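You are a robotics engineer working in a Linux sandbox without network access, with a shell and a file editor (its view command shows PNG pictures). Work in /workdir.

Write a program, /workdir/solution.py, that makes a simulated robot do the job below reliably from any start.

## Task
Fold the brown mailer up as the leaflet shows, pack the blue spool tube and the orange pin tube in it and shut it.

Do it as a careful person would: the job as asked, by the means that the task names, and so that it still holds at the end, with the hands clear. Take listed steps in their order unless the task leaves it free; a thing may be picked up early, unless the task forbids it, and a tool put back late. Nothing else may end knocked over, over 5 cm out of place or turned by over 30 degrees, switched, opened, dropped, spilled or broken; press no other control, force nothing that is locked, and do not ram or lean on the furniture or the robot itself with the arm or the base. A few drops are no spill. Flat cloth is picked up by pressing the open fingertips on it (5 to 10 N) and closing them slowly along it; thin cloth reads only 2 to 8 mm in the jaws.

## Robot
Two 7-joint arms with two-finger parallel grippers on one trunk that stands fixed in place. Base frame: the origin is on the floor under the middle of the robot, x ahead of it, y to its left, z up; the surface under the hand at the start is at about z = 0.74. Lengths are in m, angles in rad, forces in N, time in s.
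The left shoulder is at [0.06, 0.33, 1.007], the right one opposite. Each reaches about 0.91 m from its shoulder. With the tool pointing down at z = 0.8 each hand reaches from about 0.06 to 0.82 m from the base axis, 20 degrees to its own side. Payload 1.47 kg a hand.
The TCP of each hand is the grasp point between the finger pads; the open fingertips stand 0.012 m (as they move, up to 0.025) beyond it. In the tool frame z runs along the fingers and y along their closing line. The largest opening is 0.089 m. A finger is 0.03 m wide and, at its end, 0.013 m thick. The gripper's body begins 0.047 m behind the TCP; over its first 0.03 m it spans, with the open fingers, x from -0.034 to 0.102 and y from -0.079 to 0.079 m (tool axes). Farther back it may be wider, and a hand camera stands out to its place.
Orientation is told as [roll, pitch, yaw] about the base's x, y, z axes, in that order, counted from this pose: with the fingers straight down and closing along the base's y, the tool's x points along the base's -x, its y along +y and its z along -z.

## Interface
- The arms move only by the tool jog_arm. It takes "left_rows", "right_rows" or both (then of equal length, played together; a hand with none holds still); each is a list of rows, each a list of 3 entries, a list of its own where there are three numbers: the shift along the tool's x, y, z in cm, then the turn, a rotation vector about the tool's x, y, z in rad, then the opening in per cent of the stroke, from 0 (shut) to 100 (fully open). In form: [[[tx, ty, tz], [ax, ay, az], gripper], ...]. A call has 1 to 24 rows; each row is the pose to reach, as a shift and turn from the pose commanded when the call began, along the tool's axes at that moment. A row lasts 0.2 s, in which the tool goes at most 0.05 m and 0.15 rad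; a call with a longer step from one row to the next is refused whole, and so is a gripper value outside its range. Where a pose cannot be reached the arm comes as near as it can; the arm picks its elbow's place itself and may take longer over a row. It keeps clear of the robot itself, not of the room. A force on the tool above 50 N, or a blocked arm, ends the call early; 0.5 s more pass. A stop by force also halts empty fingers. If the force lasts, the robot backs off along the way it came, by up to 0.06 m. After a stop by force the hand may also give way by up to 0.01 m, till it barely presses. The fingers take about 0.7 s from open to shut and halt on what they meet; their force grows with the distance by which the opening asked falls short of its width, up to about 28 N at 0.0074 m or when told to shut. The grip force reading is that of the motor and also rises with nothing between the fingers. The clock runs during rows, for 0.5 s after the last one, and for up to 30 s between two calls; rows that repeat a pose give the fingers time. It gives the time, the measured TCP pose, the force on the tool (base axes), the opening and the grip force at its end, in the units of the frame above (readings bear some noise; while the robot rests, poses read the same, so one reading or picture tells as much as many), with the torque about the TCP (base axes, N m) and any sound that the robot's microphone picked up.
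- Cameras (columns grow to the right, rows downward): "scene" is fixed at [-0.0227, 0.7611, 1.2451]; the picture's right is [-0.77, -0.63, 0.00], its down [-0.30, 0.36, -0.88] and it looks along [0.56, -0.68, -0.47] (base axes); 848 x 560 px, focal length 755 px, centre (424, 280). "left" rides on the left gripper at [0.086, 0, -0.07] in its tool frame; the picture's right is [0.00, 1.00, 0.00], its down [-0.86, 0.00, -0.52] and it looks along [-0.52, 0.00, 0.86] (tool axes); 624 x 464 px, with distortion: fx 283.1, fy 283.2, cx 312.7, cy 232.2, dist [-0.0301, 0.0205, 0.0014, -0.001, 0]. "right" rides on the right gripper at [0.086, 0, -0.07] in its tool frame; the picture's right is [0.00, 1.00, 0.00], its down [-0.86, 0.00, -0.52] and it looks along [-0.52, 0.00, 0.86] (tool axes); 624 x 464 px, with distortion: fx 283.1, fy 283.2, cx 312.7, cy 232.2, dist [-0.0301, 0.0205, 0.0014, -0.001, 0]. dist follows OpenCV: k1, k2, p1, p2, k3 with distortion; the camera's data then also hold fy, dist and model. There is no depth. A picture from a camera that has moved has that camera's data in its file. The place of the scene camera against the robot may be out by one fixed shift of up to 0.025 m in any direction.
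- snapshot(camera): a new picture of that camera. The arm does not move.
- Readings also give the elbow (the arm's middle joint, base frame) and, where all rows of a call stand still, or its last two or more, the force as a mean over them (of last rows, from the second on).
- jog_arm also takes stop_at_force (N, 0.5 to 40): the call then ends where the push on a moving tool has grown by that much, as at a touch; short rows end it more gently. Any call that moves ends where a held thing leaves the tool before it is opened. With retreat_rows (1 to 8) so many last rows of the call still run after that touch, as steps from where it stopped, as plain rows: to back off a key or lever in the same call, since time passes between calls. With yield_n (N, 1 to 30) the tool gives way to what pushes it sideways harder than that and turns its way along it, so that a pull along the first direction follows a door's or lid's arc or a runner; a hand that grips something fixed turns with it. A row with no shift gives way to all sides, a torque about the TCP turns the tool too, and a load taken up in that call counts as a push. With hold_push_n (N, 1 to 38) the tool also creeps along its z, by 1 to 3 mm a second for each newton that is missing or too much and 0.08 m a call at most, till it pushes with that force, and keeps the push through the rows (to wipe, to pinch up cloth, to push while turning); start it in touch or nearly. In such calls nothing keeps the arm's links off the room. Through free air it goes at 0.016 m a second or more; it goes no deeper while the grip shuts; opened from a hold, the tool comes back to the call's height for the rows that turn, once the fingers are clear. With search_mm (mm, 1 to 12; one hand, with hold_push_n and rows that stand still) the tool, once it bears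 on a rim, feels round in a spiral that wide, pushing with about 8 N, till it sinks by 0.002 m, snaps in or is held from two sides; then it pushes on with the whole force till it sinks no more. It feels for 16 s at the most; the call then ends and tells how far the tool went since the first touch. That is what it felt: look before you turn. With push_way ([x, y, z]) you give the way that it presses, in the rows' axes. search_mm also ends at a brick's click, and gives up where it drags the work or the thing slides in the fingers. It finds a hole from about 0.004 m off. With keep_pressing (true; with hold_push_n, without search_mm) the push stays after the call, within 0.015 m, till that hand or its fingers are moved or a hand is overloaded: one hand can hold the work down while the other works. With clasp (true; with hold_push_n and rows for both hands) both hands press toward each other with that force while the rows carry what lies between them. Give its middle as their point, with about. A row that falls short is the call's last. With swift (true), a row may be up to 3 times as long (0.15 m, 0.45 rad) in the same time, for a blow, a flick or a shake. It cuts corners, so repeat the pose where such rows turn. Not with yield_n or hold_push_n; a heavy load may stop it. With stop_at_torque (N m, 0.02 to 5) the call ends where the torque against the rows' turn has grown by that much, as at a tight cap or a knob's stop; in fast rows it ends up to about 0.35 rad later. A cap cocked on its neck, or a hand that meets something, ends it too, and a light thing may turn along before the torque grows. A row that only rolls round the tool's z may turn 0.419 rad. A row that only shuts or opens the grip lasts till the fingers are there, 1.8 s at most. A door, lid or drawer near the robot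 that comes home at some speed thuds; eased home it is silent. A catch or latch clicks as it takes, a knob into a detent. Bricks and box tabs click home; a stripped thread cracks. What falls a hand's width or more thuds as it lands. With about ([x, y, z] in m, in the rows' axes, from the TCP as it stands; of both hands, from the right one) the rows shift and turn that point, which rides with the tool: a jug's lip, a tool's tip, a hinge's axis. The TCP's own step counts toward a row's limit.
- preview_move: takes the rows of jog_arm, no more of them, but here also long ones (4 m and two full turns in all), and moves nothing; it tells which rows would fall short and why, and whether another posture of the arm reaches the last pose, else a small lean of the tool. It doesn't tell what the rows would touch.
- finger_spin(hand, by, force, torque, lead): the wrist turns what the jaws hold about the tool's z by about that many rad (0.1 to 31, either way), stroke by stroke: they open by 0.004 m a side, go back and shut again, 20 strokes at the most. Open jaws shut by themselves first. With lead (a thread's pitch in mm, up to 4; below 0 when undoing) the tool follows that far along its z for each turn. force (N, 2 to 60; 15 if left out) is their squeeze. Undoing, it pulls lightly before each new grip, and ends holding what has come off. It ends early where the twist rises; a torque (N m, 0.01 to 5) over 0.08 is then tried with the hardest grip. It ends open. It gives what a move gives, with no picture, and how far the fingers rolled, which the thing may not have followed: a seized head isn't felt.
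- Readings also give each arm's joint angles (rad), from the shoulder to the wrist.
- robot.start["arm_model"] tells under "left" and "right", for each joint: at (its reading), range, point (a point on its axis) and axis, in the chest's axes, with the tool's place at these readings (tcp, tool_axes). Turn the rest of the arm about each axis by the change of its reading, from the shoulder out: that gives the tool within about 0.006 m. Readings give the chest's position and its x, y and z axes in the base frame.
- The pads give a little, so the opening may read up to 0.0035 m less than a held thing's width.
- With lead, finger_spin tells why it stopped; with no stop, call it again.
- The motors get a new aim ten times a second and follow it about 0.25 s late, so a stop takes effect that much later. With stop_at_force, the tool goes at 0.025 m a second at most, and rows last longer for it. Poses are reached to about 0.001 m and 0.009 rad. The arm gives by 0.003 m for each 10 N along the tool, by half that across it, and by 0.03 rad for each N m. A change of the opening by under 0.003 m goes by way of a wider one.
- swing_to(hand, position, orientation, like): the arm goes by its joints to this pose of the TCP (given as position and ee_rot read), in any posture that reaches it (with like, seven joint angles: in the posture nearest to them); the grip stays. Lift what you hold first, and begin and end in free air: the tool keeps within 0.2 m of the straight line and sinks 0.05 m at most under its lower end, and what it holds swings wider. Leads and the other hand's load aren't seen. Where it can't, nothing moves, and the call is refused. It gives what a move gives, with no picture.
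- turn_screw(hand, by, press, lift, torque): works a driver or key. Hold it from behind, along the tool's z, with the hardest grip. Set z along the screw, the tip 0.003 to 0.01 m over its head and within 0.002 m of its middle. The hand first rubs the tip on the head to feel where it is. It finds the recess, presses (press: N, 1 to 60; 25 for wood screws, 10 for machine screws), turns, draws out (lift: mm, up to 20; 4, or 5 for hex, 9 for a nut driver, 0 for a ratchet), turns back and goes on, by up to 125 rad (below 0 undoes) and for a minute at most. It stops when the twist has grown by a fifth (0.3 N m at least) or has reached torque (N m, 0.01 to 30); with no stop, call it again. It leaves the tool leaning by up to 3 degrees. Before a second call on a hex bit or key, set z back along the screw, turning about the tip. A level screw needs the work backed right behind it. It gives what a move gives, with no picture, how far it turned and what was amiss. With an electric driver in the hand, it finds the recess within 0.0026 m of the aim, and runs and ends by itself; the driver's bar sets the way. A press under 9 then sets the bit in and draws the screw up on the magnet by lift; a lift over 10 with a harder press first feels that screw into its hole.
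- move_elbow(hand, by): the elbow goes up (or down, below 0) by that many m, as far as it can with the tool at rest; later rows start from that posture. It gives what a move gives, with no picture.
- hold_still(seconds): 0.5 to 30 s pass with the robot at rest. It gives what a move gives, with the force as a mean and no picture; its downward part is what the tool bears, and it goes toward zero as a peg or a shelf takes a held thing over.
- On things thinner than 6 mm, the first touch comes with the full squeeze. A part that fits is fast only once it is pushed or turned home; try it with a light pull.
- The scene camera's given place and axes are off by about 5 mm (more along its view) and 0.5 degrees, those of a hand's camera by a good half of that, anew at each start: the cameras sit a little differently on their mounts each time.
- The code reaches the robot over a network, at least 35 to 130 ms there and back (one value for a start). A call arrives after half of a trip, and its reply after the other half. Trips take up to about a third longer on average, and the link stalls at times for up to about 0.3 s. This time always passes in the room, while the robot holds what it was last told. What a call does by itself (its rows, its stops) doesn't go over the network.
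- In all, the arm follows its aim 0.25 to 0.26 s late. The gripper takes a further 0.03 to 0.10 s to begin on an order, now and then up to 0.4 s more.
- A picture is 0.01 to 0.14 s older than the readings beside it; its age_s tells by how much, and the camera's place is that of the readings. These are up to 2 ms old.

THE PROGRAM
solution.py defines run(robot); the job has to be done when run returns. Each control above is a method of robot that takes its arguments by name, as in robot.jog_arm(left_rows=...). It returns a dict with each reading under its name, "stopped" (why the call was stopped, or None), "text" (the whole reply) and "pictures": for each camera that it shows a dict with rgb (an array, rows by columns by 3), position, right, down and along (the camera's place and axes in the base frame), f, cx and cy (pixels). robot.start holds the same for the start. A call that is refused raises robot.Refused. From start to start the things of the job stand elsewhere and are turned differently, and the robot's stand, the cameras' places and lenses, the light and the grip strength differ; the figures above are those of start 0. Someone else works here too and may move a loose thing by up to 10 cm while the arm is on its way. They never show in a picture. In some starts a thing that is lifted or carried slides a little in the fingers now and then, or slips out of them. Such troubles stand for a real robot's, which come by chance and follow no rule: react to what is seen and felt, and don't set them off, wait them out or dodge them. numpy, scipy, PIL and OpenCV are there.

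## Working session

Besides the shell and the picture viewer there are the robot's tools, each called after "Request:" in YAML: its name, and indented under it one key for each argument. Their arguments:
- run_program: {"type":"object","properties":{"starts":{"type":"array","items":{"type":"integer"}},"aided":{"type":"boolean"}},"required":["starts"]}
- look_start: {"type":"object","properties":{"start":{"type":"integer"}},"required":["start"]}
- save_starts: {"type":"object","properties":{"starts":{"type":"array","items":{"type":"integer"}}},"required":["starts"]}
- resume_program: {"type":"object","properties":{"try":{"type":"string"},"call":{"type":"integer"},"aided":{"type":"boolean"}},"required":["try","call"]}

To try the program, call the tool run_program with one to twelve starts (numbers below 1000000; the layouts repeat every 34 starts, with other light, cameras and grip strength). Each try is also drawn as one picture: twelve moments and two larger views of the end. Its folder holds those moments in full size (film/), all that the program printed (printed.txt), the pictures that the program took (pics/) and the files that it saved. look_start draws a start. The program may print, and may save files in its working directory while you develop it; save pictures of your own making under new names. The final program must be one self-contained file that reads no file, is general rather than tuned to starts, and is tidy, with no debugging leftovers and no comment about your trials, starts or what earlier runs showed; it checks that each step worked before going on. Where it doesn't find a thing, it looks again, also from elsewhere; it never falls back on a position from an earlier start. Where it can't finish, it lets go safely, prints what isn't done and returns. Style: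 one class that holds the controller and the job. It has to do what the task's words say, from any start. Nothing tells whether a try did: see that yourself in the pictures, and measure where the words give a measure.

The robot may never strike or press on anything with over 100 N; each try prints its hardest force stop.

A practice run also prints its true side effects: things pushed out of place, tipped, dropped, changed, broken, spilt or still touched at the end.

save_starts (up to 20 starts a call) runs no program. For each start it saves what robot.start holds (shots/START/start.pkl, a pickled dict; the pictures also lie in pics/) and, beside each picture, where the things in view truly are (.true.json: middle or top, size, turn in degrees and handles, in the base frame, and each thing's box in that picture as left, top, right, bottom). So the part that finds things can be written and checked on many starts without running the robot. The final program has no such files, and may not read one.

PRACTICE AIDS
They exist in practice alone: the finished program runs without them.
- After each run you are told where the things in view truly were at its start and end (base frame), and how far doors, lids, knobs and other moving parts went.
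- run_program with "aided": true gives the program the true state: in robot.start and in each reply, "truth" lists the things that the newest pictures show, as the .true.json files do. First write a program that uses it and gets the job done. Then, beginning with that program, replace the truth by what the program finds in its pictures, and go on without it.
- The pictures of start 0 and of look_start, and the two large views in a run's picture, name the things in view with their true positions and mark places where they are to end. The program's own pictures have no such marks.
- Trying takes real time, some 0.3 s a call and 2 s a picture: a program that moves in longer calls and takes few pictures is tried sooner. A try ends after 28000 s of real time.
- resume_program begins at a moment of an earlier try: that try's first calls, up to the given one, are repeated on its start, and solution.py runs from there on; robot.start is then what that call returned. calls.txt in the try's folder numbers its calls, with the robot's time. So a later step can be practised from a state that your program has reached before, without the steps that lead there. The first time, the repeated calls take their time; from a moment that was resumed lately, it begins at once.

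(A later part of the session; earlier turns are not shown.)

View /workdir/runs/079_start82/film.png

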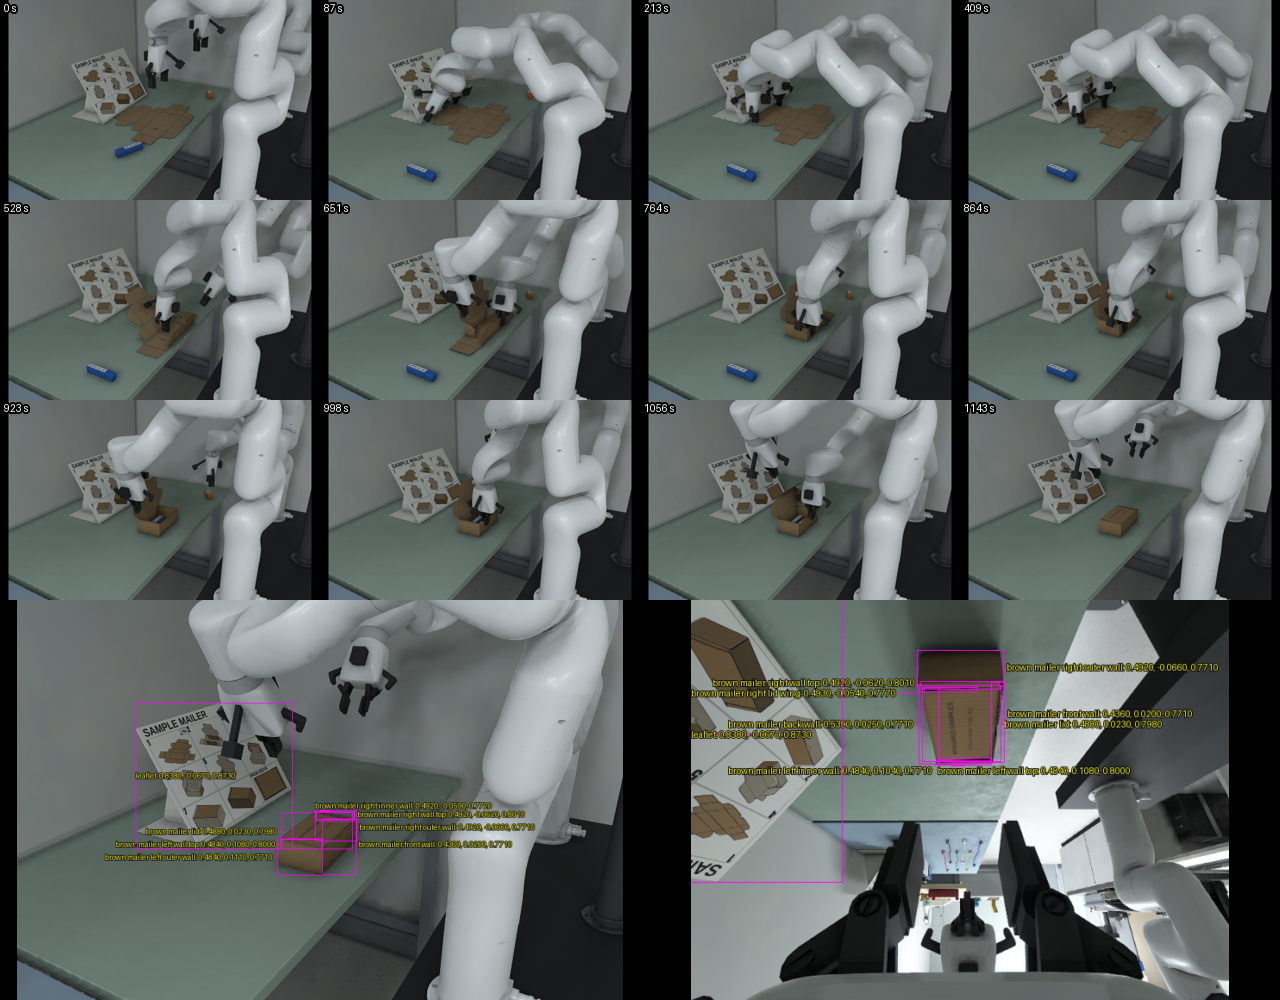

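```bash
cd /workdir; cat src/a_head.py src/b_model.py src/c_pics.py
```

```text
"""Fold a roll-end mailer from its flat blank, pack two tubes in it and shut it.

Lengths are in mm and angles in degrees. The room frame has X to the robot's right, Y ahead
and Z up from the table top. The mailer frame lies in the middle of the mailer's floor, with
y toward the lid. A hand pose is the vector (tip x, y, z, lean x, lean y, spin, gap): the place
of the finger tips, how the hand leans from upright, the bearing of its camera and its opening.
"""
import re
from types import SimpleNamespace

import cv2
import numpy as np
from scipy.linalg import block_diag
from scipy.optimize import least_squares
from scipy.spatial import ConvexHull
from scipy.spatial.transform import Rotation

HANDS = ("left", "right")
CAMERAS = HANDS + ("scene",)
TO_ROOM = np.array([[0.0, -1, 0], [1, 0, 0], [0, 0, 1]])
TOOL_DOWN = np.diag([-1.0, 1, -1])
TABLE = np.array([0, 0, 0.74])
UP = np.array([0.0, 0, 1])
OPEN = 88.8
FINGER = 14.2
HALF = 1.5
LID_HINGE = np.array([26, 51.5, 60.6])
MOUNT_SLACK = np.array([[3, 3, 3, 0.3, 0.3, 0.3]] * 2 + [[12, 12, 12, 0.5, 0.5, 0.5]])
CELL = 5
GRID = np.stack(np.meshgrid(np.arange(-850, 850, CELL), np.arange(200, 1050, CELL), [0.0]), -1)[:, :, 0]
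TABLE_TINT = (-0.29, -0.19)

TUBE_WIDTH = 26
BLUE = SimpleNamespace(name="blue spool tube", length=110, hand="left", hue=-1, least=(0.85, 0.85))
ORANGE = SimpleNamespace(name="orange pin tube", length=82, hand="right", hue=1, least=(0.52, 0.27))

SHOULDERS = {"left": np.array([0.06, 0.33, 1.007]), "right": np.array([0.06, -0.33, 1.007])}
LINKS = np.array([[0, 0, 0], [0, 0, 0], [0, 0, 0.293], [0.0525, 0, 0], [-0.0775, 0, 0.3425],
                  [0, 0, 0], [-0.076, 0, 0.097]])
FLANGE = 0.1498
JOINT_LOW = np.array([-3.054, -2.024, -3.054, -0.052, -3.054, -1.658, -3.054])
JOINT_HIGH = np.array([3.054, 2.059, 3.054, 3.159, 3.054, 3.106, 3.054])


class Setback(Exception):
    """A step went wrong and may be tried again."""


class Unfinished(Exception):
    """The job cannot go on."""


def vec(*values):
    return np.array(values, float)


def sin(angle):
    return np.sin(np.radians(angle))


def cos(angle):
    return np.cos(np.radians(angle))


def bearing(v):
    return np.degrees(np.arctan2(v[1], v[0]))


def wrap(angle, period=360):
    return (angle + period / 2) % period - period / 2


def turn_x(angle):
    c, s = cos(angle), sin(angle)
    return np.array([[1, 0, 0], [0, c, -s], [0, s, c]])


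def turn_y(angle):
    c, s = cos(angle), sin(angle)
    return np.array([[c, 0, s], [0, 1, 0], [-s, 0, c]])


def turn_z(angle):
    c, s = cos(angle), sin(angle)
    return np.array([[c, -s, 0], [s, c, 0], [0, 0, 1]])


def turn(rotation_vector):
    return Rotation.from_rotvec(rotation_vector, degrees=True).as_matrix()


def to_room(point):
    return TO_ROOM @ (np.asarray(point) - TABLE) * 1000


def corners(xs, ys, zs):
    return np.array([(x, y, z) for x in xs for y in ys for z in zs], float)


# Hand poses

def tip_length(gap):
    """How far the finger tips stand beyond the TCP at this opening."""
    return 55 * np.sqrt(1 - ((gap / 2 - 8.94) / 55) ** 2) - 30.04


def tool_axes(lean, spin):
    return turn((-lean[1], lean[0], 0)) @ turn_z(spin - 180) @ TOOL_DOWN


def pose(point, lean=(0, 0), spin=0, gap=0, contact=(0, 0, 0)):
    """The pose that brings contact (in tool axes, from between the finger tips) to point."""
    return np.r_[vec(*point) - tool_axes(lean, spin) @ vec(*contact), lean, spin, gap]


def pose_from_axes(tip, axes, gap, near_spin):
    back = -axes[:, 2]
    off = max(np.hypot(back[0], back[1]), 1e-9)
    lean = back[:2] / off * bearing((back[2], off))
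    spin = bearing(turn((lean[1], -lean[0], 0)) @ axes[:, 0])
    return np.r_[tip, lean, near_spin + wrap(spin - near_spin), gap]


def touching(point, normal, lean, spin):
    """The pose with the shut finger tips against the plane through point."""
    x, y, z = tool_axes(lean, spin).T @ normal
    depth = FINGER * abs(x) + max(7 * abs(y), 12.7 * abs(y) + 5 * z)
    return pose(vec(*point) + depth * normal, lean, spin)


def tcp(p):
    axes = tool_axes(p[3:5], p[5])
    return p[:3] - axes[:, 2] * tip_length(p[6]), axes


def moved(p, x=0, y=0, z=0):
    return p + vec(x, y, z, 0, 0, 0, 0)


def raised(p, z):
    return moved(p, z=z)


def opened(p, gap):
    return np.r_[p[:6], gap]


def carried(p, origin, yaw):
    """The pose p of a frame that lies at origin and is turned by yaw."""
    axes = turn_z(yaw)
    return np.r_[np.r_[origin, 0] + axes @ p[:3], axes[:2, :2] @ p[3:5], p[5] + yaw, p[6]]


def mirrored(p):
    return vec(-p[0], p[1], p[2], -p[3], p[4], 180 - p[5], p[6])


def mirrored_in_y(p):
    return vec(p[0], -p[1], p[2], p[3], -p[4], 360 - p[5], p[6])


def hook(hinge, length, angle, depth, bite=0, x=35, lean=27):
    """The narrow side of the fingers under the end of a panel that points at the robot.

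    The panel is hinged at y = hinge and stands at angle; the finger tips reach depth past its end.
    """
    axes = turn_x(-angle)
    end = vec(x, hinge, HALF) + axes @ vec(0, bite - length, -HALF)
    way = vec(0, -sin(lean), cos(lean)) if angle < 90 - lean else -axes[:, 1]
    return pose(end - depth * way, (0, -lean), 270, contact=(-FINGER, 0, 0))


def shoulder(hand):
    return to_room(SHOULDERS[hand])[:2]


def reaching_lean(hand, point):
    """Upright where the arm reaches so, else leaning toward its shoulder."""
    way = shoulder(hand) - point[:2]
    distance = np.linalg.norm(way)
    return way / distance * np.clip((distance - 680) / 4.2, 0, 35)


def hand_shapes(p):
    """Convex hulls that cover a hand at pose p, as arrays of corners."""
    place, axes = tcp(p)
    half, tip = p[6] / 2, tip_length(p[6])
    shapes = [corners((-36, 36), (-54, 54), (-47, -150)), corners((-60, -30), (-24, 24), (-78, -127)),
              corners((36, 106), (-16, 16), (-72, -128))]
    for side in (vec(1, 1, 1), vec(1, -1, 1)):
        shapes.append(corners((-15, 15), (half, half + 13), (tip, tip - 38)) * side)
        shapes.append(np.r_[corners((-15, 15), (half + 2, half + 13), (tip - 14,)),
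                            corners((-15, 15), (half + 2, half + 36), (tip - 62,)),
                            corners((-15, 15), (14, 50), (-60,))] * side)
        shapes.append(corners((-8, 8), (50, 88), (-47, -95)) * side)
    return [shape @ axes.T + place for shape in shapes]


def clearance(p, points):
    """How far the points stay from a hand at pose p; below zero where they are inside it."""
    hulls = (ConvexHull(shape).equations for shape in hand_shapes(p))
    return min((points @ planes[:, :3].T + planes[:, 3]).max(1).min() for planes in hulls)


# Arm kinematics, in the robot's own base frame (m, rad)

def forward(hand, joints):
    """The TCP, the tool's axes, and a point on and the direction of each joint's axis."""
    sign = -1 if hand == "left" else 1
    place, axes, points, hinges = SHOULDERS[hand], np.eye(3), [], []
    for index, (link, angle) in enumerate(zip(LINKS, np.degrees(joints))):
        place = place + axes @ link
        points.append(place)
        hinges.append(axes[:, 1] if index % 2 else axes[:, 2] * sign)
        axes = axes @ (turn_y(angle) if index % 2 else turn_z(sign * angle))
    return place + axes[:, 2] * FLANGE, axes * vec(-1, -1, 1), np.array(points), np.array(hinges)


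def posture(hand, p):
    """Joint angles with the elbow upright for a room pose, and by how many mm they miss it."""
    place, axes = tcp(p)
    place, axes = TO_ROOM.T @ place / 1000 + TABLE, TO_ROOM.T @ axes
    sign = 1 if hand == "left" else -1
    way = bearing(TO_ROOM @ (place - SHOULDERS[hand]))
    joints = vec(sign * np.radians(way - 90), 0, 0, 2, 0, 1, sign * np.radians(p[5] - way))
    for _ in range(60):
        tip, tool, points, hinges = forward(hand, joints)
        error = np.r_[place - tip, 0.3 * Rotation.from_matrix(axes @ tool.T).as_rotvec()]
        jacobian = np.r_[np.cross(hinges, tip - points).T, 0.3 * hinges.T]
        inverse = jacobian.T @ np.linalg.inv(jacobian @ jacobian.T + 1e-5 * np.eye(6))
        step = inverse @ error - 0.3 * joints[2] * (np.eye(7) - inverse @ jacobian)[:, 2]
        joints = np.clip(joints + step / max(1, abs(step).max() / 0.3), JOINT_LOW, JOINT_HIGH)
        if abs(step).max() < 2e-4:
            break
    return joints, 1000 * np.linalg.norm(error)


# The mailer: panels of card, each hinged to its parent along its own x axis

def both_halves(*half):
    return list(half) + [(-x, y) for x, y in half[::-1]]


def mailer_panels():
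    """name: (parent, middle of the hinge on the parent, bearing of the hinge, outline)."""
    ear = [(3.3, 0), (3.3, 46), (6, 47.9), (40.5, 47.9), (54.6, 23), (56.4, 0)]
    wing = [(1.5, 0), (3, 8.5), (13.5, 25), (32, 41.7), (45, 49.8), (75.5, 49.8), (93, 0)]
    panels = {
        "floor": (None, (0, 0), 0, both_halves((88.3, -51.5), (88.3, 51.5))),
        "front": ("floor", (0, -51.5), 180, both_halves((85, 0), (85, 58.4), (11, 58.4), (8, 52), (3, 48.4))),
        "back": ("floor", (0, 51.5), 0, both_halves((85, 0), (85, 59.1))),
        "lid": ("back", (0, 59.1), 0, both_halves((77, 0), (77, 99.4))),
        "flap": ("lid", (0, 99.4), 0, both_halves((71.8, 0), (71.6, 33), (66, 45.3), (55, 52.6))),
    }
    for side, k in (("left", -1), ("right", 1)):
        for name, parent, x, outline in (("front ear", "front", -85 * k, ear),
                                         ("back ear", "back", 85 * k, ear), ("wing", "lid", 77 * k, wing)):
            sign = -np.sign(x)
            panels[f"{side} {name}"] = (parent, (x, 0), 90 * sign, [(a * sign, b) for a, b in outline])
        panels[f"{side} outer"] = ("floor", (88.3 * k, 0), -90 * k, both_halves((52.8, 0), (52.8, 59)))
        panels[f"{side} top"] = (f"{side} outer", (0, 59), 0, both_halves((48.6, 0), (48.6, 6.7)))
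        panels[f"{side} inner"] = (f"{side} top", (0, 6.7), 0, both_halves((48.4, 0), (45.6, 57.6), (10, 57.6), (7, 60.2)))
    return panels


def mailer_model():
    """The panels as masks, with points along their edges and over their faces."""
    panels = mailer_panels()
    names = list(panels)
    masks = np.zeros((len(names), 400, 400), np.uint8)
    carries = np.eye(len(names), dtype=bool)
    edges, faces = [], []
    for index, (parent, _, _, outline) in enumerate(panels.values()):
        outline = np.array(outline, np.float32)
        if cv2.contourArea(outline, True) < 0:
            outline = outline[::-1]
        cv2.fillPoly(masks[index], [np.round((outline + (100, 80)) * 32).astype(np.int32)], 1, shift=4)
        if parent:
            carries[index] |= carries[names.index(parent)]
        for a, b in zip(outline, np.roll(outline, -1, 0)):
            length = np.linalg.norm(b - a)
            count = round(length / 6)
            edges += [(index, *(a + (b - a) * (i + 0.5) / count), *((b - a) / length)) for i in range(count)]
        faces += [(index, x, y) for x in range(-77, 78, 22) for y in range(-35, 100, 22)
                  if cv2.pointPolygonTest(outline, (x, y), True) > 4]
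    edges, faces = np.array(edges), np.array(faces)
    return SimpleNamespace(panels=panels, names=names, masks=masks, carries=carries,
                           edge_panel=edges[:, 0].astype(int), edge=edges[:, 1:3], edge_way=edges[:, 3:],
                           face_panel=faces[:, 0].astype(int), face=faces[:, 1:])


MODEL = mailer_model()


def panel_frames(state):
    """Origins and axes of all panels. A state is X, Y, yaw and the fold of each further panel."""
    origins, axes = [vec(state[0], state[1], HALF)], [turn_z(state[2])]
    for (parent, hinge, way, _), fold in zip(list(MODEL.panels.values())[1:], state[3:]):
        index = MODEL.names.index(parent)
        origins.append(origins[index] + axes[index][:, :2] @ hinge)
        axes.append(axes[index] @ turn_z(way) @ turn_x(fold))
    return np.array(origins), np.array(axes)


def on_panels(frames, panel, points):
    return frames[0][panel] + np.einsum("nij,nj->ni", frames[1][panel][:, :, :2], points)


def first_card(frames, eye, points):
    """Where the rays from eye to points first meet card, as a share of their length."""
    origins, axes = frames
    start = np.einsum("pji,pj->pi", axes, eye - origins)[:, None]
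    way = (points - eye) @ axes
    first = np.full(len(points), np.inf)
    for face in (-HALF, HALF):
        share = (face - start[..., 2]) / (way[..., 2] + 1e-9)
        cell = np.clip((start[..., :2] + share[..., None] * way[..., :2] + (100, 80)) * 2 + 0.5, 0, 399).astype(int)
        met = MODEL.masks[np.arange(len(axes))[:, None], cell[..., 1], cell[..., 0]] & (share > 0)
        first = np.minimum(first, np.where(met, share, np.inf).min(0))
    return first


# Pictures

def project(view, points):
    """Pixels and depths of room points."""
    local = (points - view.eye) @ view.axes
    depth = np.maximum(local[..., 2], 5)
    return local[..., :2] / depth[..., None] * view.focal + view.centre, depth


def shadow(view, shape):
    """The outline in a view of the part of a convex shape that lies before the camera, or None."""
    depth = (shape - view.eye) @ view.axes[:, 2] - 12
    front, behind = shape[depth > 0], shape[depth <= 0]
    if not len(front):
        return None
    share = depth[depth > 0, None] / (depth[depth > 0, None] - depth[depth <= 0])
    cuts = front[:, None] + share[..., None] * (behind - front[:, None])
    return cv2.convexHull(project(view, np.r_[front, cuts.reshape(-1, 3)])[0].astype(np.int32))


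def sample(image, pixels):
    """Values of an image at pixels; zero outside it."""
    flat = pixels.reshape(-1, 2).astype(np.float32)
    rows = np.resize(flat, (len(flat) // 1000 + 1, 1000, 2))
    return cv2.remap(image, rows, None, cv2.INTER_LINEAR).ravel()[:len(flat)].reshape(pixels.shape[:-1])


def ramp(values, low, high):
    return np.clip((values - low) / (high - low), 0, 1)


def tints(rgb):
    """Log ratios of red to green and green to blue, which shade does not change, and brightness."""
    light = np.log(cv2.GaussianBlur(rgb.astype(np.float32), (0, 0), 0.6) + 1)
    return light[..., 0] - light[..., 1], light[..., 1] - light[..., 2], light.mean(2)


def warmth(rgb):
    """The log ratio of red to blue, damped where it is too dark to tell."""
    light = np.log(cv2.GaussianBlur(rgb.astype(np.float32), (0, 0), 0.7) + 8)
    return light[..., 0] - light[..., 2]


def card_tint(rgb):
    """The card's tints in a picture, from the pair of peaks that card and table make."""
    red, yellow, _ = tints(rgb)
    counts = np.histogram2d(red.ravel(), yellow.ravel(), 100, ((-0.4, 0.6), (-0.2, 0.8)))[0]
    counts = cv2.GaussianBlur(counts, (0, 0), 1.2)
    pairs = counts[42:72, 34:70] * counts[13:43, 14:50]
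    i, j = np.unravel_index(pairs.argmax(), pairs.shape)
    return 0.025 + i / 100, 0.145 + j / 100


def match_edges(view, frames, reach):
    """Look for the model's edges in a view, within reach of where the frames put them.

    An edge with nothing of the mailer behind it shows as the end of the card's colour. In front
    of other card it shows as a dark line where its cut faces the camera, and else as a change
    of shade. Gives the edges that can be seen, the picture's normal to each, how far along it
    the match lies and how good that is.
    """
    panel = MODEL.edge_panel
    points = on_panels(frames, panel, MODEL.edge)
    axes = frames[1][panel]
    way = np.einsum("nij,nj->ni", axes[:, :, :2], MODEL.edge_way)
    outward = np.cross(way, axes[:, :, 2])
    pixels, depth = project(view, points)
    ray = (points - view.eye) / np.linalg.norm(points - view.eye, axis=1)[:, None]
    across = np.cross(way, ray)
    sideways = np.linalg.norm(across, axis=1)
    across *= (np.sign((across * outward).sum(1) + 1e-9) / (sideways + 1e-9))[:, None]
    rim = points + across * HALF * abs((across * axes[:, :, 2]).sum(1))[:, None]
    grain = depth / view.focal[0]
    behind = [depth * (first_card(frames, view.eye, rim + across * beyond) - 1)
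              for beyond in (0.8, 1.5 + 2.5 * grain[:, None])]
    outline = np.isinf(np.minimum(*behind))
    facing = -(outward * ray).sum(1) > 0.35
    clear = first_card(frames, view.eye, points + 0.6 * outward) > 1
    cut = facing & clear & np.isfinite(behind[1]) & (MODEL.edge[:, 1] > 1) & (grain < 0.9)
    shaded = ~outline & ~cut & (np.minimum(*behind) > 6)
    points = np.where(cut[:, None], points, rim)
    pixels = project(view, points)[0]
    tangent = project(view, points + way)[0] - pixels
    normal = tangent[:, ::-1] * (1, -1) / (np.linalg.norm(tangent, axis=1)[:, None] + 1e-9)
    normal *= np.sign(((project(view, points + across)[0] - pixels) * normal).sum(1))[:, None]
    keep = (outline | cut | shaded) & (sideways > 0.25) & (depth > 40) & (sample(view.free, pixels) > 0.99)
    points, pixels, normal, tangent, grain, outline, shaded, panel = (
        a[keep] for a in (points, pixels, normal, tangent, grain, outline, shaded, panel))

    pitch = np.maximum(reach / grain / 10, 0.5)
    steps = np.arange(-16, 17)
    line = pixels[:, None] + normal[:, None] * (pitch[:, None] * steps)[..., None]
    band = line + tangent[:, None] * vec(-2, -1, 0, 1, 2)[:, None, None, None]
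    card, light, dark = (sample(image, band).mean(0) for image in (view.card, view.light, view.dark))
    free = sample(view.free, line) > 0.99
    step, shade = (sum(w * (np.roll(a, i, 1) - np.roll(a, -i, 1)) for i, w in enumerate((0.3, 0.3, 0.25, 0.15), 1))
                   for a in (card, light))
    ridge = (np.roll(dark, 1, 1) + 2 * dark + np.roll(dark, -1, 1)) / 4
    response = np.select([outline[:, None], shaded[:, None]], [step, abs(shade) / (abs(shade) + 0.2)], ridge)
    response *= np.roll(free, 4, 1) & np.roll(free, -4, 1)
    best = (response * (1 - (steps / 20) ** 2))[:, 6:27].argmax(1) + 6
    around = np.take_along_axis(response, best[:, None] + np.arange(-2, 3), 1)
    quality = around[:, 2]
    peak = np.maximum(around - 0.5 * quality[:, None], 0) + 1e-6
    offset = (steps[best] + peak @ np.arange(-2, 3) / peak.sum(1)) * pitch
    return SimpleNamespace(points=points, panel=panel, normal=normal, offset=offset, quality=quality,
                           grain=grain, outline=outline, shaded=shaded, pixels=pixels)


def edge_slopes(view, frames, match):
    """How far each matched edge moves in the picture with the mailer's state and the cameras' mounts."""
    local = (match.points - view.eye) @ view.axes
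    pull = match.normal * view.focal / local[:, 2:]
    pull = np.c_[pull, -(pull * local[:, :2]).sum(1) / local[:, 2]]
    force = pull @ view.axes.T
    hinges = np.r_[[UP], frames[1][1:, :, 0]]
    torque = (np.cross(match.points[:, None] - frames[0], force[:, None]) * hinges).sum(2)
    mounts = np.zeros((len(pull), *MOUNT_SLACK.shape))
    mounts[:, CAMERAS.index(view.camera)] = np.c_[-pull, np.radians(np.cross(pull, local))]
    return np.c_[force[:, :2], np.radians(torque) * MODEL.carries[match.panel],
                 mounts.reshape(len(pull), MOUNT_SLACK.size)]


def tube_points(tube, place):
    """Five cross sections of a tube. Its place is X, Y, bearing, height of its lowest point and slope."""
    side = vec(-0.5, 0.5) * TUBE_WIDTH
    box = corners(np.linspace(-0.5, 0.5, 5) * tube.length, side, side) @ (turn_z(place[2]) @ turn_y(place[4])).T
    return box + (place[0], place[1], place[3] - box[:, 2].min())


def tube_blobs(view, tube):
    """Patches of a tube's colour in a view: their size against its own, place and outline."""
    mask = (tube.hue * view.warmth > np.interp(view.light, (3.2, 4.3), tube.least)) & (view.free > 0)
    mask = cv2.morphologyEx(mask.astype(np.uint8), cv2.MORPH_CLOSE, np.ones((5, 5), np.uint8))
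    blobs = []
    for contour in cv2.findContours(mask, cv2.RETR_EXTERNAL, cv2.CHAIN_APPROX_SIMPLE)[0]:
        hull = cv2.convexHull(contour)[:, 0].astype(np.float32)
        ray = view.axes @ np.r_[(vec(*cv2.minAreaRect(hull)[0]) - view.centre) / view.focal, 1]
        depth = (TUBE_WIDTH / 2 - view.eye[2]) / min(ray[2], -1e-3)
        size = cv2.contourArea(hull) * (depth / view.focal[0]) ** 2 / (tube.length * TUBE_WIDTH)
        if 0.15 < size < 3.5 and cv2.contourArea(hull) > 60:
            blobs.append(SimpleNamespace(view=view, hull=hull, size=size, place=(view.eye + depth * ray)[:2]))
    return blobs


def fit_tube(tube, blobs, frames, perched):
    """The place of a tube from how far its patches extend in each direction, and the misfit.

    The tube lies flat on the table, unless it may be perched in or on the mailer and looks so.
    Only its upper face is sure to show its colour.
    """
    angles = np.arange(0, 360, 15)
    ways = np.c_[cos(angles), sin(angles)]
    views = {id(blob.view): blob.view for blob in blobs}.values()
    extents = [np.max([(blob.hull @ ways.T).max(0) for blob in blobs if blob.view is view], 0) for view in views]

    def misfit(values):
        place = np.r_[values, 0, 0][:5]
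        points = tube_points(tube, place)
        sections = points[:, 2].reshape(5, 4)
        upper = (sections > sections.mean(1, keepdims=True) - 5).ravel()
        errors = [[min(place[3], 0), place[3] / 8, place[4] / 12]]
        for view, extent in zip(views, extents):
            pixels, depth = project(view, points)
            grain = depth.mean() / view.focal[0]
            error = pixels @ ways.T - 0.5 - 1 / grain - extent
            seen = upper & (sample(view.free, pixels) > 0.99) & (first_card(frames, view.eye, points) > 0.97)
            errors.append(np.where(seen[:, None], error, np.minimum(error, 0)).max(0) / (1 + 0.5 / grain))
        return np.concatenate(errors)

    def best_of(starts):
        return min((least_squares(misfit, start, loss="soft_l1", max_nfev=25) for start in starts),
                   key=lambda result: result.cost)

    middle = np.mean([blob.place for blob in blobs], 0)
    best = best_of(np.r_[middle, yaw] for yaw in range(0, 180, 45))
    if perched:
        raised_fit = best_of(np.r_[best.x, start] for start in ((29, 0), (62, 0), (3, 45), (3, -45), (3, 85)))
        best = raised_fit if raised_fit.cost < 0.6 * best.cost - 5 else best
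    return np.r_[best.x, 0, 0][:5], np.median(abs(best.fun))


# The table, as maps over GRID

def footprint(*outlines):
    cells = np.zeros(GRID.shape[:2], np.uint8)
    for outline in outlines:
        points = np.round((outline[:, :2] - GRID[0, 0, :2]) / CELL).astype(np.int32)
        cv2.fillConvexPoly(cells, cv2.convexHull(points), 1)
    return cells


def mailer_footprint(state):
    origins, axes = panel_frames(state)
    return footprint(*(origin + np.array(panel[3]) @ frame[:, :2].T
                       for origin, frame, panel in zip(origins, axes, MODEL.panels.values())))


def grown(cells, x, y):
    return cv2.dilate(cells, np.ones((2 * round(y / CELL) + 1, 2 * round(x / CELL) + 1), np.uint8))


def cells_showing(views, red, yellow):
    """The cells in which a view shows these tints, counted from the card's."""
    cells = np.zeros(GRID.shape[:2], np.uint8)
    for view in views:
        colour = (abs(view.red - red) < 0.06) & (abs(view.yellow - yellow) < 0.08)
        colour = cv2.medianBlur(colour.astype(np.uint8), 5) * view.free
        cells |= sample(colour, project(view, GRID)[0]) > 0.5
    return cv2.morphologyEx(cells, cv2.MORPH_OPEN, np.ones((5, 5), np.uint8))
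```

```bash
cd /workdir; cat src/c2_ctl.py src/d_vis.py
```

```text
class MailerJob:
    """The controller and the job.

    Steps are written for the mailer's left side, with the left hand working and the right hand
    helping. With side set to "right" they are mirrored and the hands change roles.
    """

    def __init__(self, robot):
        self.robot = robot
        self.reading = robot.start
        self.aimed = {}
        for hand, sign in zip(HANDS, (1, -1)):
            way = bearing(to_room(self.reading[hand + "_position"])[:2] - shoulder(hand))
            self.aimed[hand] = pose(UP, spin=way + sign * np.degrees(self.reading[hand + "_joint angles"][6]))
            self.aimed[hand] = self.measured(hand)
        self.tint = {}
        self.mounts = np.zeros(MOUNT_SLACK.shape)
        self.mounts_known = np.diag(MOUNT_SLACK.ravel() ** -2)
        self.state = np.zeros(len(MODEL.names) + 2)
        self.side = "left"
        self.holder = None
        self.outlook = pose((-165, 0, 140), (-20, 0), 0)
        self.tubes = {}
        self.edge = self.sides = self.clear = self.foot = self.home = self.stand = None

    # Moving

    @property
    def worker(self):
        return self.side

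    @property
    def helper(self):
        return "right" if self.side == "left" else "left"

    def panel(self, name):
        return MODEL.names.index(name if name in MODEL.names else f"{self.side} {name}")

    def fold(self, name):
        return self.state[self.panel(name) + 2]

    def in_room(self, p):
        return carried(p if self.side == "left" else mirrored(p), self.state[:2], self.state[2])

    def in_mailer(self, p):
        p = carried(moved(p, -self.state[0], -self.state[1]), (0, 0), -self.state[2])
        return p if self.side == "left" else mirrored(p)

    def gap(self, hand):
        return min(OPEN, 1000 * self.reading[hand + "_finger_gap"])

    def force(self, hand):
        return TO_ROOM @ self.reading[hand + "_wrist_force"]

    def measured(self, hand):
        axes = TO_ROOM @ Rotation.from_euler("xyz", self.reading[hand + "_ee_rot"]).as_matrix() @ TOOL_DOWN
        tip = to_room(self.reading[hand + "_position"]) + axes[:, 2] * tip_length(self.gap(hand))
        return pose_from_axes(tip, axes, self.gap(hand), self.aimed[hand][5])

    def resume(self):
        """After a stop the hands are aimed at where they stand."""
        for hand in HANDS:
            self.aimed[hand] = opened(self.measured(hand), self.aimed[hand][6])

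    def jog(self, ways, speed=40, turn_rate=7.5, hold=0, **options):
        """Take hands together through their lists of room poses, by speed mm and turn_rate degrees a row.

        Card that slides off between open fingers stops the robot as a lost load does; then the move
        goes on. A grip that matters is checked by its width afterwards.
        """
        rows = {hand: [self.aimed[hand]] for hand in ways}
        for index in range(max(map(len, ways.values()))):
            legs = {hand: (rows[hand][-1], way[min(index, len(way) - 1)]) for hand, way in ways.items()}
            count = 1 + int(max(max(np.linalg.norm(tcp(b)[0] - tcp(a)[0]) / speed, np.linalg.norm((b - a)[:3]) / speed,
                                    np.linalg.norm((b - a)[3:6]) / turn_rate, abs(b[6] - a[6]) / 25)
                                for a, b in legs.values()))
            for hand, (a, b) in legs.items():
                rows[hand] += list(np.linspace(a, b, count + 1)[1:])
        rows = {hand: way[1:] + way[-1:] * hold for hand, way in rows.items()}
        for first in range(0, max(map(len, rows.values())), 24):
            orders = {}
            for hand, way in rows.items():
                place, axes = tcp(self.aimed[hand])
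                orders[hand + "_rows"] = [[(axes.T @ (tcp(p)[0] - place) / 10).tolist(),
                                           Rotation.from_matrix(axes.T @ tcp(p)[1]).as_rotvec().tolist(),
                                           float(np.clip(100 * p[6] / OPEN, 0, 100))] for p in way[first:first + 24]]
            self.reading = self.robot.jog_arm(**orders, **options)
            self.aimed.update({hand: way[first:first + 24][-1] for hand, way in rows.items()})
            slip = re.search(r"row (\d+).*left the tool", self.reading["stopped"] or "")
            if slip:
                rest = {hand: rows.get(hand, [])[first + int(slip[1]):] or [self.aimed[hand]] for hand in HANDS}
                self.resume()
                return self.jog(rest, speed, turn_rate, **options)
            if self.reading["stopped"] or "out of reach" in self.reading["text"]:
                self.resume()
                raise Setback(self.reading["stopped"] or "out of reach")

    def swing(self, hand, p):
        """Take a hand through free air to a room pose, with its elbow upright."""
        p = opened(p, self.aimed[hand][6])
        if abs(p - self.aimed[hand]).max() < 1.5:
            return
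        place, axes = tcp(p)
        try:
            self.reading = self.robot.swing_to(
                hand=hand, position=(TO_ROOM.T @ place / 1000 + TABLE).tolist(), like=posture(hand, p)[0].tolist(),
                orientation=Rotation.from_matrix(TO_ROOM.T @ axes @ TOOL_DOWN).as_euler("xyz").tolist())
        except self.robot.Refused:
            self.jog({hand: [p]})
            return
        self.aimed[hand] = p
        if self.reading["stopped"]:
            self.resume()
            raise Setback(self.reading["stopped"])

    def move(self, work=None, assist=None, **options):
        """Jog the working and the helping hand through a pose, or a list of poses, in the mailer's frame."""
        self.jog({hand: [self.in_room(p) for p in np.atleast_2d(way)]
                  for hand, way in ((self.worker, work), (self.helper, assist)) if way is not None}, **options)

    def reach(self, work=None, assist=None):
        """Swing the hands to poses in the mailer's frame."""
        for hand, p in ((self.worker, work), (self.helper, assist)):
            if p is not None:
                self.swing(hand, self.in_room(p))

    def pose_of(self, hand):
        return self.in_mailer(self.aimed[hand])

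    def wait(self, seconds):
        self.reading = self.robot.hold_still(seconds=seconds)

    def bear_down(self, hand, push):
        """Press down with a hand that is about in touch, and ease off what it pushes sideways."""
        for _ in range(4):
            excess = self.force(hand) - push * UP
            if np.linalg.norm(excess) < 2.5:
                return
            self.jog({hand: [moved(self.aimed[hand], *0.55 * excess)]}, speed=6, hold=3)
        if self.force(hand)[2] < 0.6 * push:
            raise Setback("the hand does not bear on the card")

    def touch(self, hand, p, force):
        """Lower a hand toward a room pose until it meets something. Gives how far it stays above the pose."""
        try:
            self.jog({hand: [p]}, stop_at_force=force)
        except Setback:
            return self.aimed[hand][2] - p[2]
        return 0

    def back_off(self, *hands):
        """Draw hands back along their fingers and then up, clear of everything."""
        for hand in hands:
            for _ in range(3):
                p = self.aimed[hand]
                loose = opened(p, min(OPEN, self.gap(hand) + 10)) if self.gap(hand) > 2 else p
                back = moved(loose, *(-np.clip(130 - p[2], 30, 70) * tcp(p)[1][:, 2]))
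                try:
                    self.jog({hand: [loose, loose, back]}, speed=12)
                    self.jog({hand: [raised(back, max(0, 150 - back[2]))]})
                    break
                except Setback:
                    continue

    def achieve(self, what, done, step, check, tries=3):
        """Do a step and check on it until it is done. What says why the job ends without it, if it does."""
        for _ in range(tries):
            if done():
                return
            try:
                if self.holder == self.helper and not self.pinching():
                    self.release_front()
                    self.hold_front()
                step()
            except Setback:
                self.back_off(*(hand for hand in HANDS if hand != self.holder))
            check()
        if what and not done():
            raise Unfinished(what)

    def crease(self, name, step, rest, enough, *hands):
        """Do a step until a panel, which it should leave at rest degrees, stays at enough or more."""
        guesses = [{name: angle} for angle in (rest, *range(0, 125, 20))]
        self.achieve(f"the {name} panel does not stay folded", lambda: self.fold(name) >= enough, step,
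                     lambda: self.look(*(hands or (self.worker,)), guesses=guesses))

    # Seeing

    def view(self, camera, picture=None):
        """A picture as maps of colours, with the pixels that the robot leaves free."""
        picture = picture or self.robot.snapshot(camera=camera)["pictures"][camera]
        focal, centre = vec(picture["f"], picture.get("fy", picture["f"])), vec(picture["cx"], picture["cy"])
        lens = np.array([[focal[0], 0, centre[0]], [0, focal[1], centre[1]], [0, 0, 1]])
        rgb = cv2.undistort(np.ascontiguousarray(picture["rgb"]), lens, vec(*picture.get("dist", [0] * 5)))
        tint = self.tint.setdefault(camera, card_tint(rgb))
        red, yellow, light = tints(rgb)
        red, yellow = red - tint[0], yellow - tint[1]
        axes = TO_ROOM @ np.array([picture[key] for key in ("right", "down", "along")]).T
        view = SimpleNamespace(camera=camera, focal=focal, centre=centre, red=red, yellow=yellow, light=light,
                               mount=(to_room(picture["position"]), Rotation.from_matrix(axes).as_matrix()))
        self.aim(view)
        view.warmth = warmth(rgb) - sum(tint)
        view.card = ramp(red, -0.24, -0.04) * ramp(red, 0.3, 0.18)
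        view.dark = ramp(cv2.morphologyEx(light, cv2.MORPH_BLACKHAT, np.ones((11, 11))), 0.05, 0.5)
        hidden = np.ones(red.shape, np.uint8)
        hidden[3:-3, 3:-3] = 0
        for shape in self.robot_shapes():
            outline = shadow(view, shape)
            if outline is not None:
                cv2.fillConvexPoly(hidden, outline, 1)
        view.free = 1 - cv2.dilate(hidden, np.ones((7, 7), np.uint8)).astype(np.float32)
        return view

    def aim(self, view):
        """Place a view's camera where it was found to sit on its mount."""
        eye, axes = view.mount
        error = self.mounts[CAMERAS.index(view.camera)]
        view.eye, view.axes = eye + axes @ error[:3], axes @ turn(error[3:])

    def robot_shapes(self):
        ball = np.array([p / np.linalg.norm(p) for p in corners(*[(-1, 0, 1)] * 3) if p.any()])
        shapes = []
        for hand in HANDS:
            shapes += hand_shapes(self.measured(hand))
            tip, tool, joints, _ = forward(hand, self.reading[hand + "_joint angles"])
            chain = [to_room(p) for p in (SHOULDERS[hand] - 0.3 * UP, *joints[1:5], joints[6], tip - 0.15 * tool[:, 2])]
            for a, b, radius in zip(chain, chain[1:], (85, 85, 80, 75, 70, 52)):
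                shapes.append(np.r_[a + radius * ball, b + radius * ball])
        return shapes

    def fit(self, views, state, slack, calibrate=False, reaches=(16, 12, 8, 5, 3, 2, 2)):
        """Fit the mailer's state to the views; slack tells how far each part of it may be off.

        Gives the state, a score of the edges found against those missed, and the share of the
        outline that was found. With calibrate the cameras' mounts are fitted too.
        """
        size = len(state)
        start = np.r_[state, self.mounts.ravel()]
        known = block_diag(np.diag(slack ** -2.0), self.mounts_known + (0 if calibrate else 1e8) * np.eye(self.mounts.size))
        values = start.copy()
        for reach in reaches:
            frames = panel_frames(values[:size])
            matches = [match_edges(view, frames, reach) for view in views]
            rows = np.concatenate([edge_slopes(view, frames, match) for view, match in zip(views, matches)])
            offset, quality, grain, outline, shaded = (np.concatenate([getattr(match, key) for match in matches])
                                                       for key in ("offset", "quality", "grain", "outline", "shaded"))
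            weight = np.where(shaded, 0.1, 0.2) * ramp(quality, 0.15, 0.5) / (0.5 + (0.6 / grain) ** 2)
            step = np.zeros(len(values))
            for _ in range(5):
                misfit = (offset - rows @ step) / (0.4 + 0.25 * reach / grain)
                weighted = rows.T * (weight / (1 + misfit ** 2) ** 2)
                normal = weighted @ rows + known
                step = np.linalg.solve(normal, weighted @ offset - known @ (values - start))
            values += step
            self.mounts = values[size:].reshape(self.mounts.shape).copy()
            for view in views:
                self.aim(view)
        if calibrate:
            self.mounts_known = np.linalg.inv(np.linalg.inv(normal)[size:, size:])
        found = (quality > 0.25) & (abs(offset) < 1.2 + 1.2 / grain)
        return SimpleNamespace(state=values[:size], score=(found - 0.5 + 0.25 * (shaded & ~found)).sum(),
                               share=found[outline].sum() / (outline.sum() + 5))

    def search(self, views, state, spans, steps):
        """The state, shifted and turned within spans, whose panels best cover card in the views."""
        points = on_panels(panel_frames(np.r_[0, 0, 0, state[3:]]), MODEL.face_panel, MODEL.face)
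        maps = [cv2.GaussianBlur((view.card - 0.6) * view.free, (0, 0), 2) for view in views]
        best = state[:3]
        for _ in range(2):
            xs, ys, yaws = (b + np.arange(-(a // s), a // s + 1) * s for b, a, s in zip(best, spans, steps))
            places = corners(xs, ys, (0,))
            scores = np.array([sum(sample(image, project(view, places[:, None] + points @ turn_z(yaw).T)[0]).sum(1)
                                   for view, image in zip(views, maps)) for yaw in yaws])
            i, j = np.unravel_index(scores.argmax(), scores.shape)
            best = np.r_[places[j, :2], yaws[i]]
            spans, steps = vec(*steps) * 1.4, vec(*steps) / 3
        return np.r_[best[:2], wrap(best[2]), state[3:]]

    def track(self, views, guesses=({},), calibrate=False):
        """Update the mailer's state from views. The guesses say how its panels may have been folded."""
        last = self.state.copy()
        bent = abs(last[3:]) > 6
        bent[self.panel("lid") - 1] |= self.fold("back") > 60
        last[3:] *= bent
        slack = np.r_[10, 10, 4, np.where(bent, 5, 1.5)]
        slack[[self.panel(name) + 2 for name in guesses[0]]] = 20

        def variants(state):
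            states = np.tile(state, (len(guesses), 1))
            for variant, guess in zip(states, guesses):
                variant[[self.panel(name) + 2 for name in guess]] = list(guess.values())
            return states

        for lost in (False, True):
            fits = [self.fit(views, self.search(views, state, (130, 130, 40), (26, 26, 13)) if lost else state, slack)
                    for state in variants(last)]
            rough = max(fits, key=lambda fit: fit.score).state
            fits = [self.fit(views, state, slack, reaches=(4, 3, 2, 2)) for state in variants(rough)] + fits
            top = max(fit.score for fit in fits)
            best = next(fit for fit in fits if fit.score > top - 2)
            if best.share > 0.6:
                self.state = (self.fit(views, best.state, slack, True) if calibrate else best).state
                return
        raise Setback("the mailer is not to be seen")

    def look(self, *hands, guesses=({},), calibrate=False):
        """Find the mailer with these hands' cameras, each from its own side, and from higher up if that fails."""
        for height in (0, 70):
            for hand in hands:
                p = raised(self.outlook, height)
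                self.swing(hand, carried(p if hand == "left" else mirrored(p), self.state[:2], self.state[2]))
            views = [self.view(camera) for camera in (*hands, "scene")]
            try:
                self.track(views, guesses, calibrate)
                return views
            except Setback as setback:
                trouble = str(setback)
        raise Unfinished(trouble)

    def tube_in(self, views, tube, perched=False):
        """The place of a tube in the views, or None."""
        blobs = [blob for view in views for blob in tube_blobs(view, tube)
                 if self.sides[0] - 40 < blob.place[0] < self.sides[1] + 40 and self.edge - 60 < blob.place[1] < 1100]
        groups = [[b for b in blobs if np.linalg.norm(b.place - a.place) < 60 + 50 * perched] for a in blobs]
        if not groups:
            return None
        group = max(groups, key=lambda group: sum(min(blob.size, 1) for blob in group))
        place, misfit = fit_tube(tube, group, panel_frames(self.state), perched)
        return place if misfit < 3 + 2 * perched else None
```

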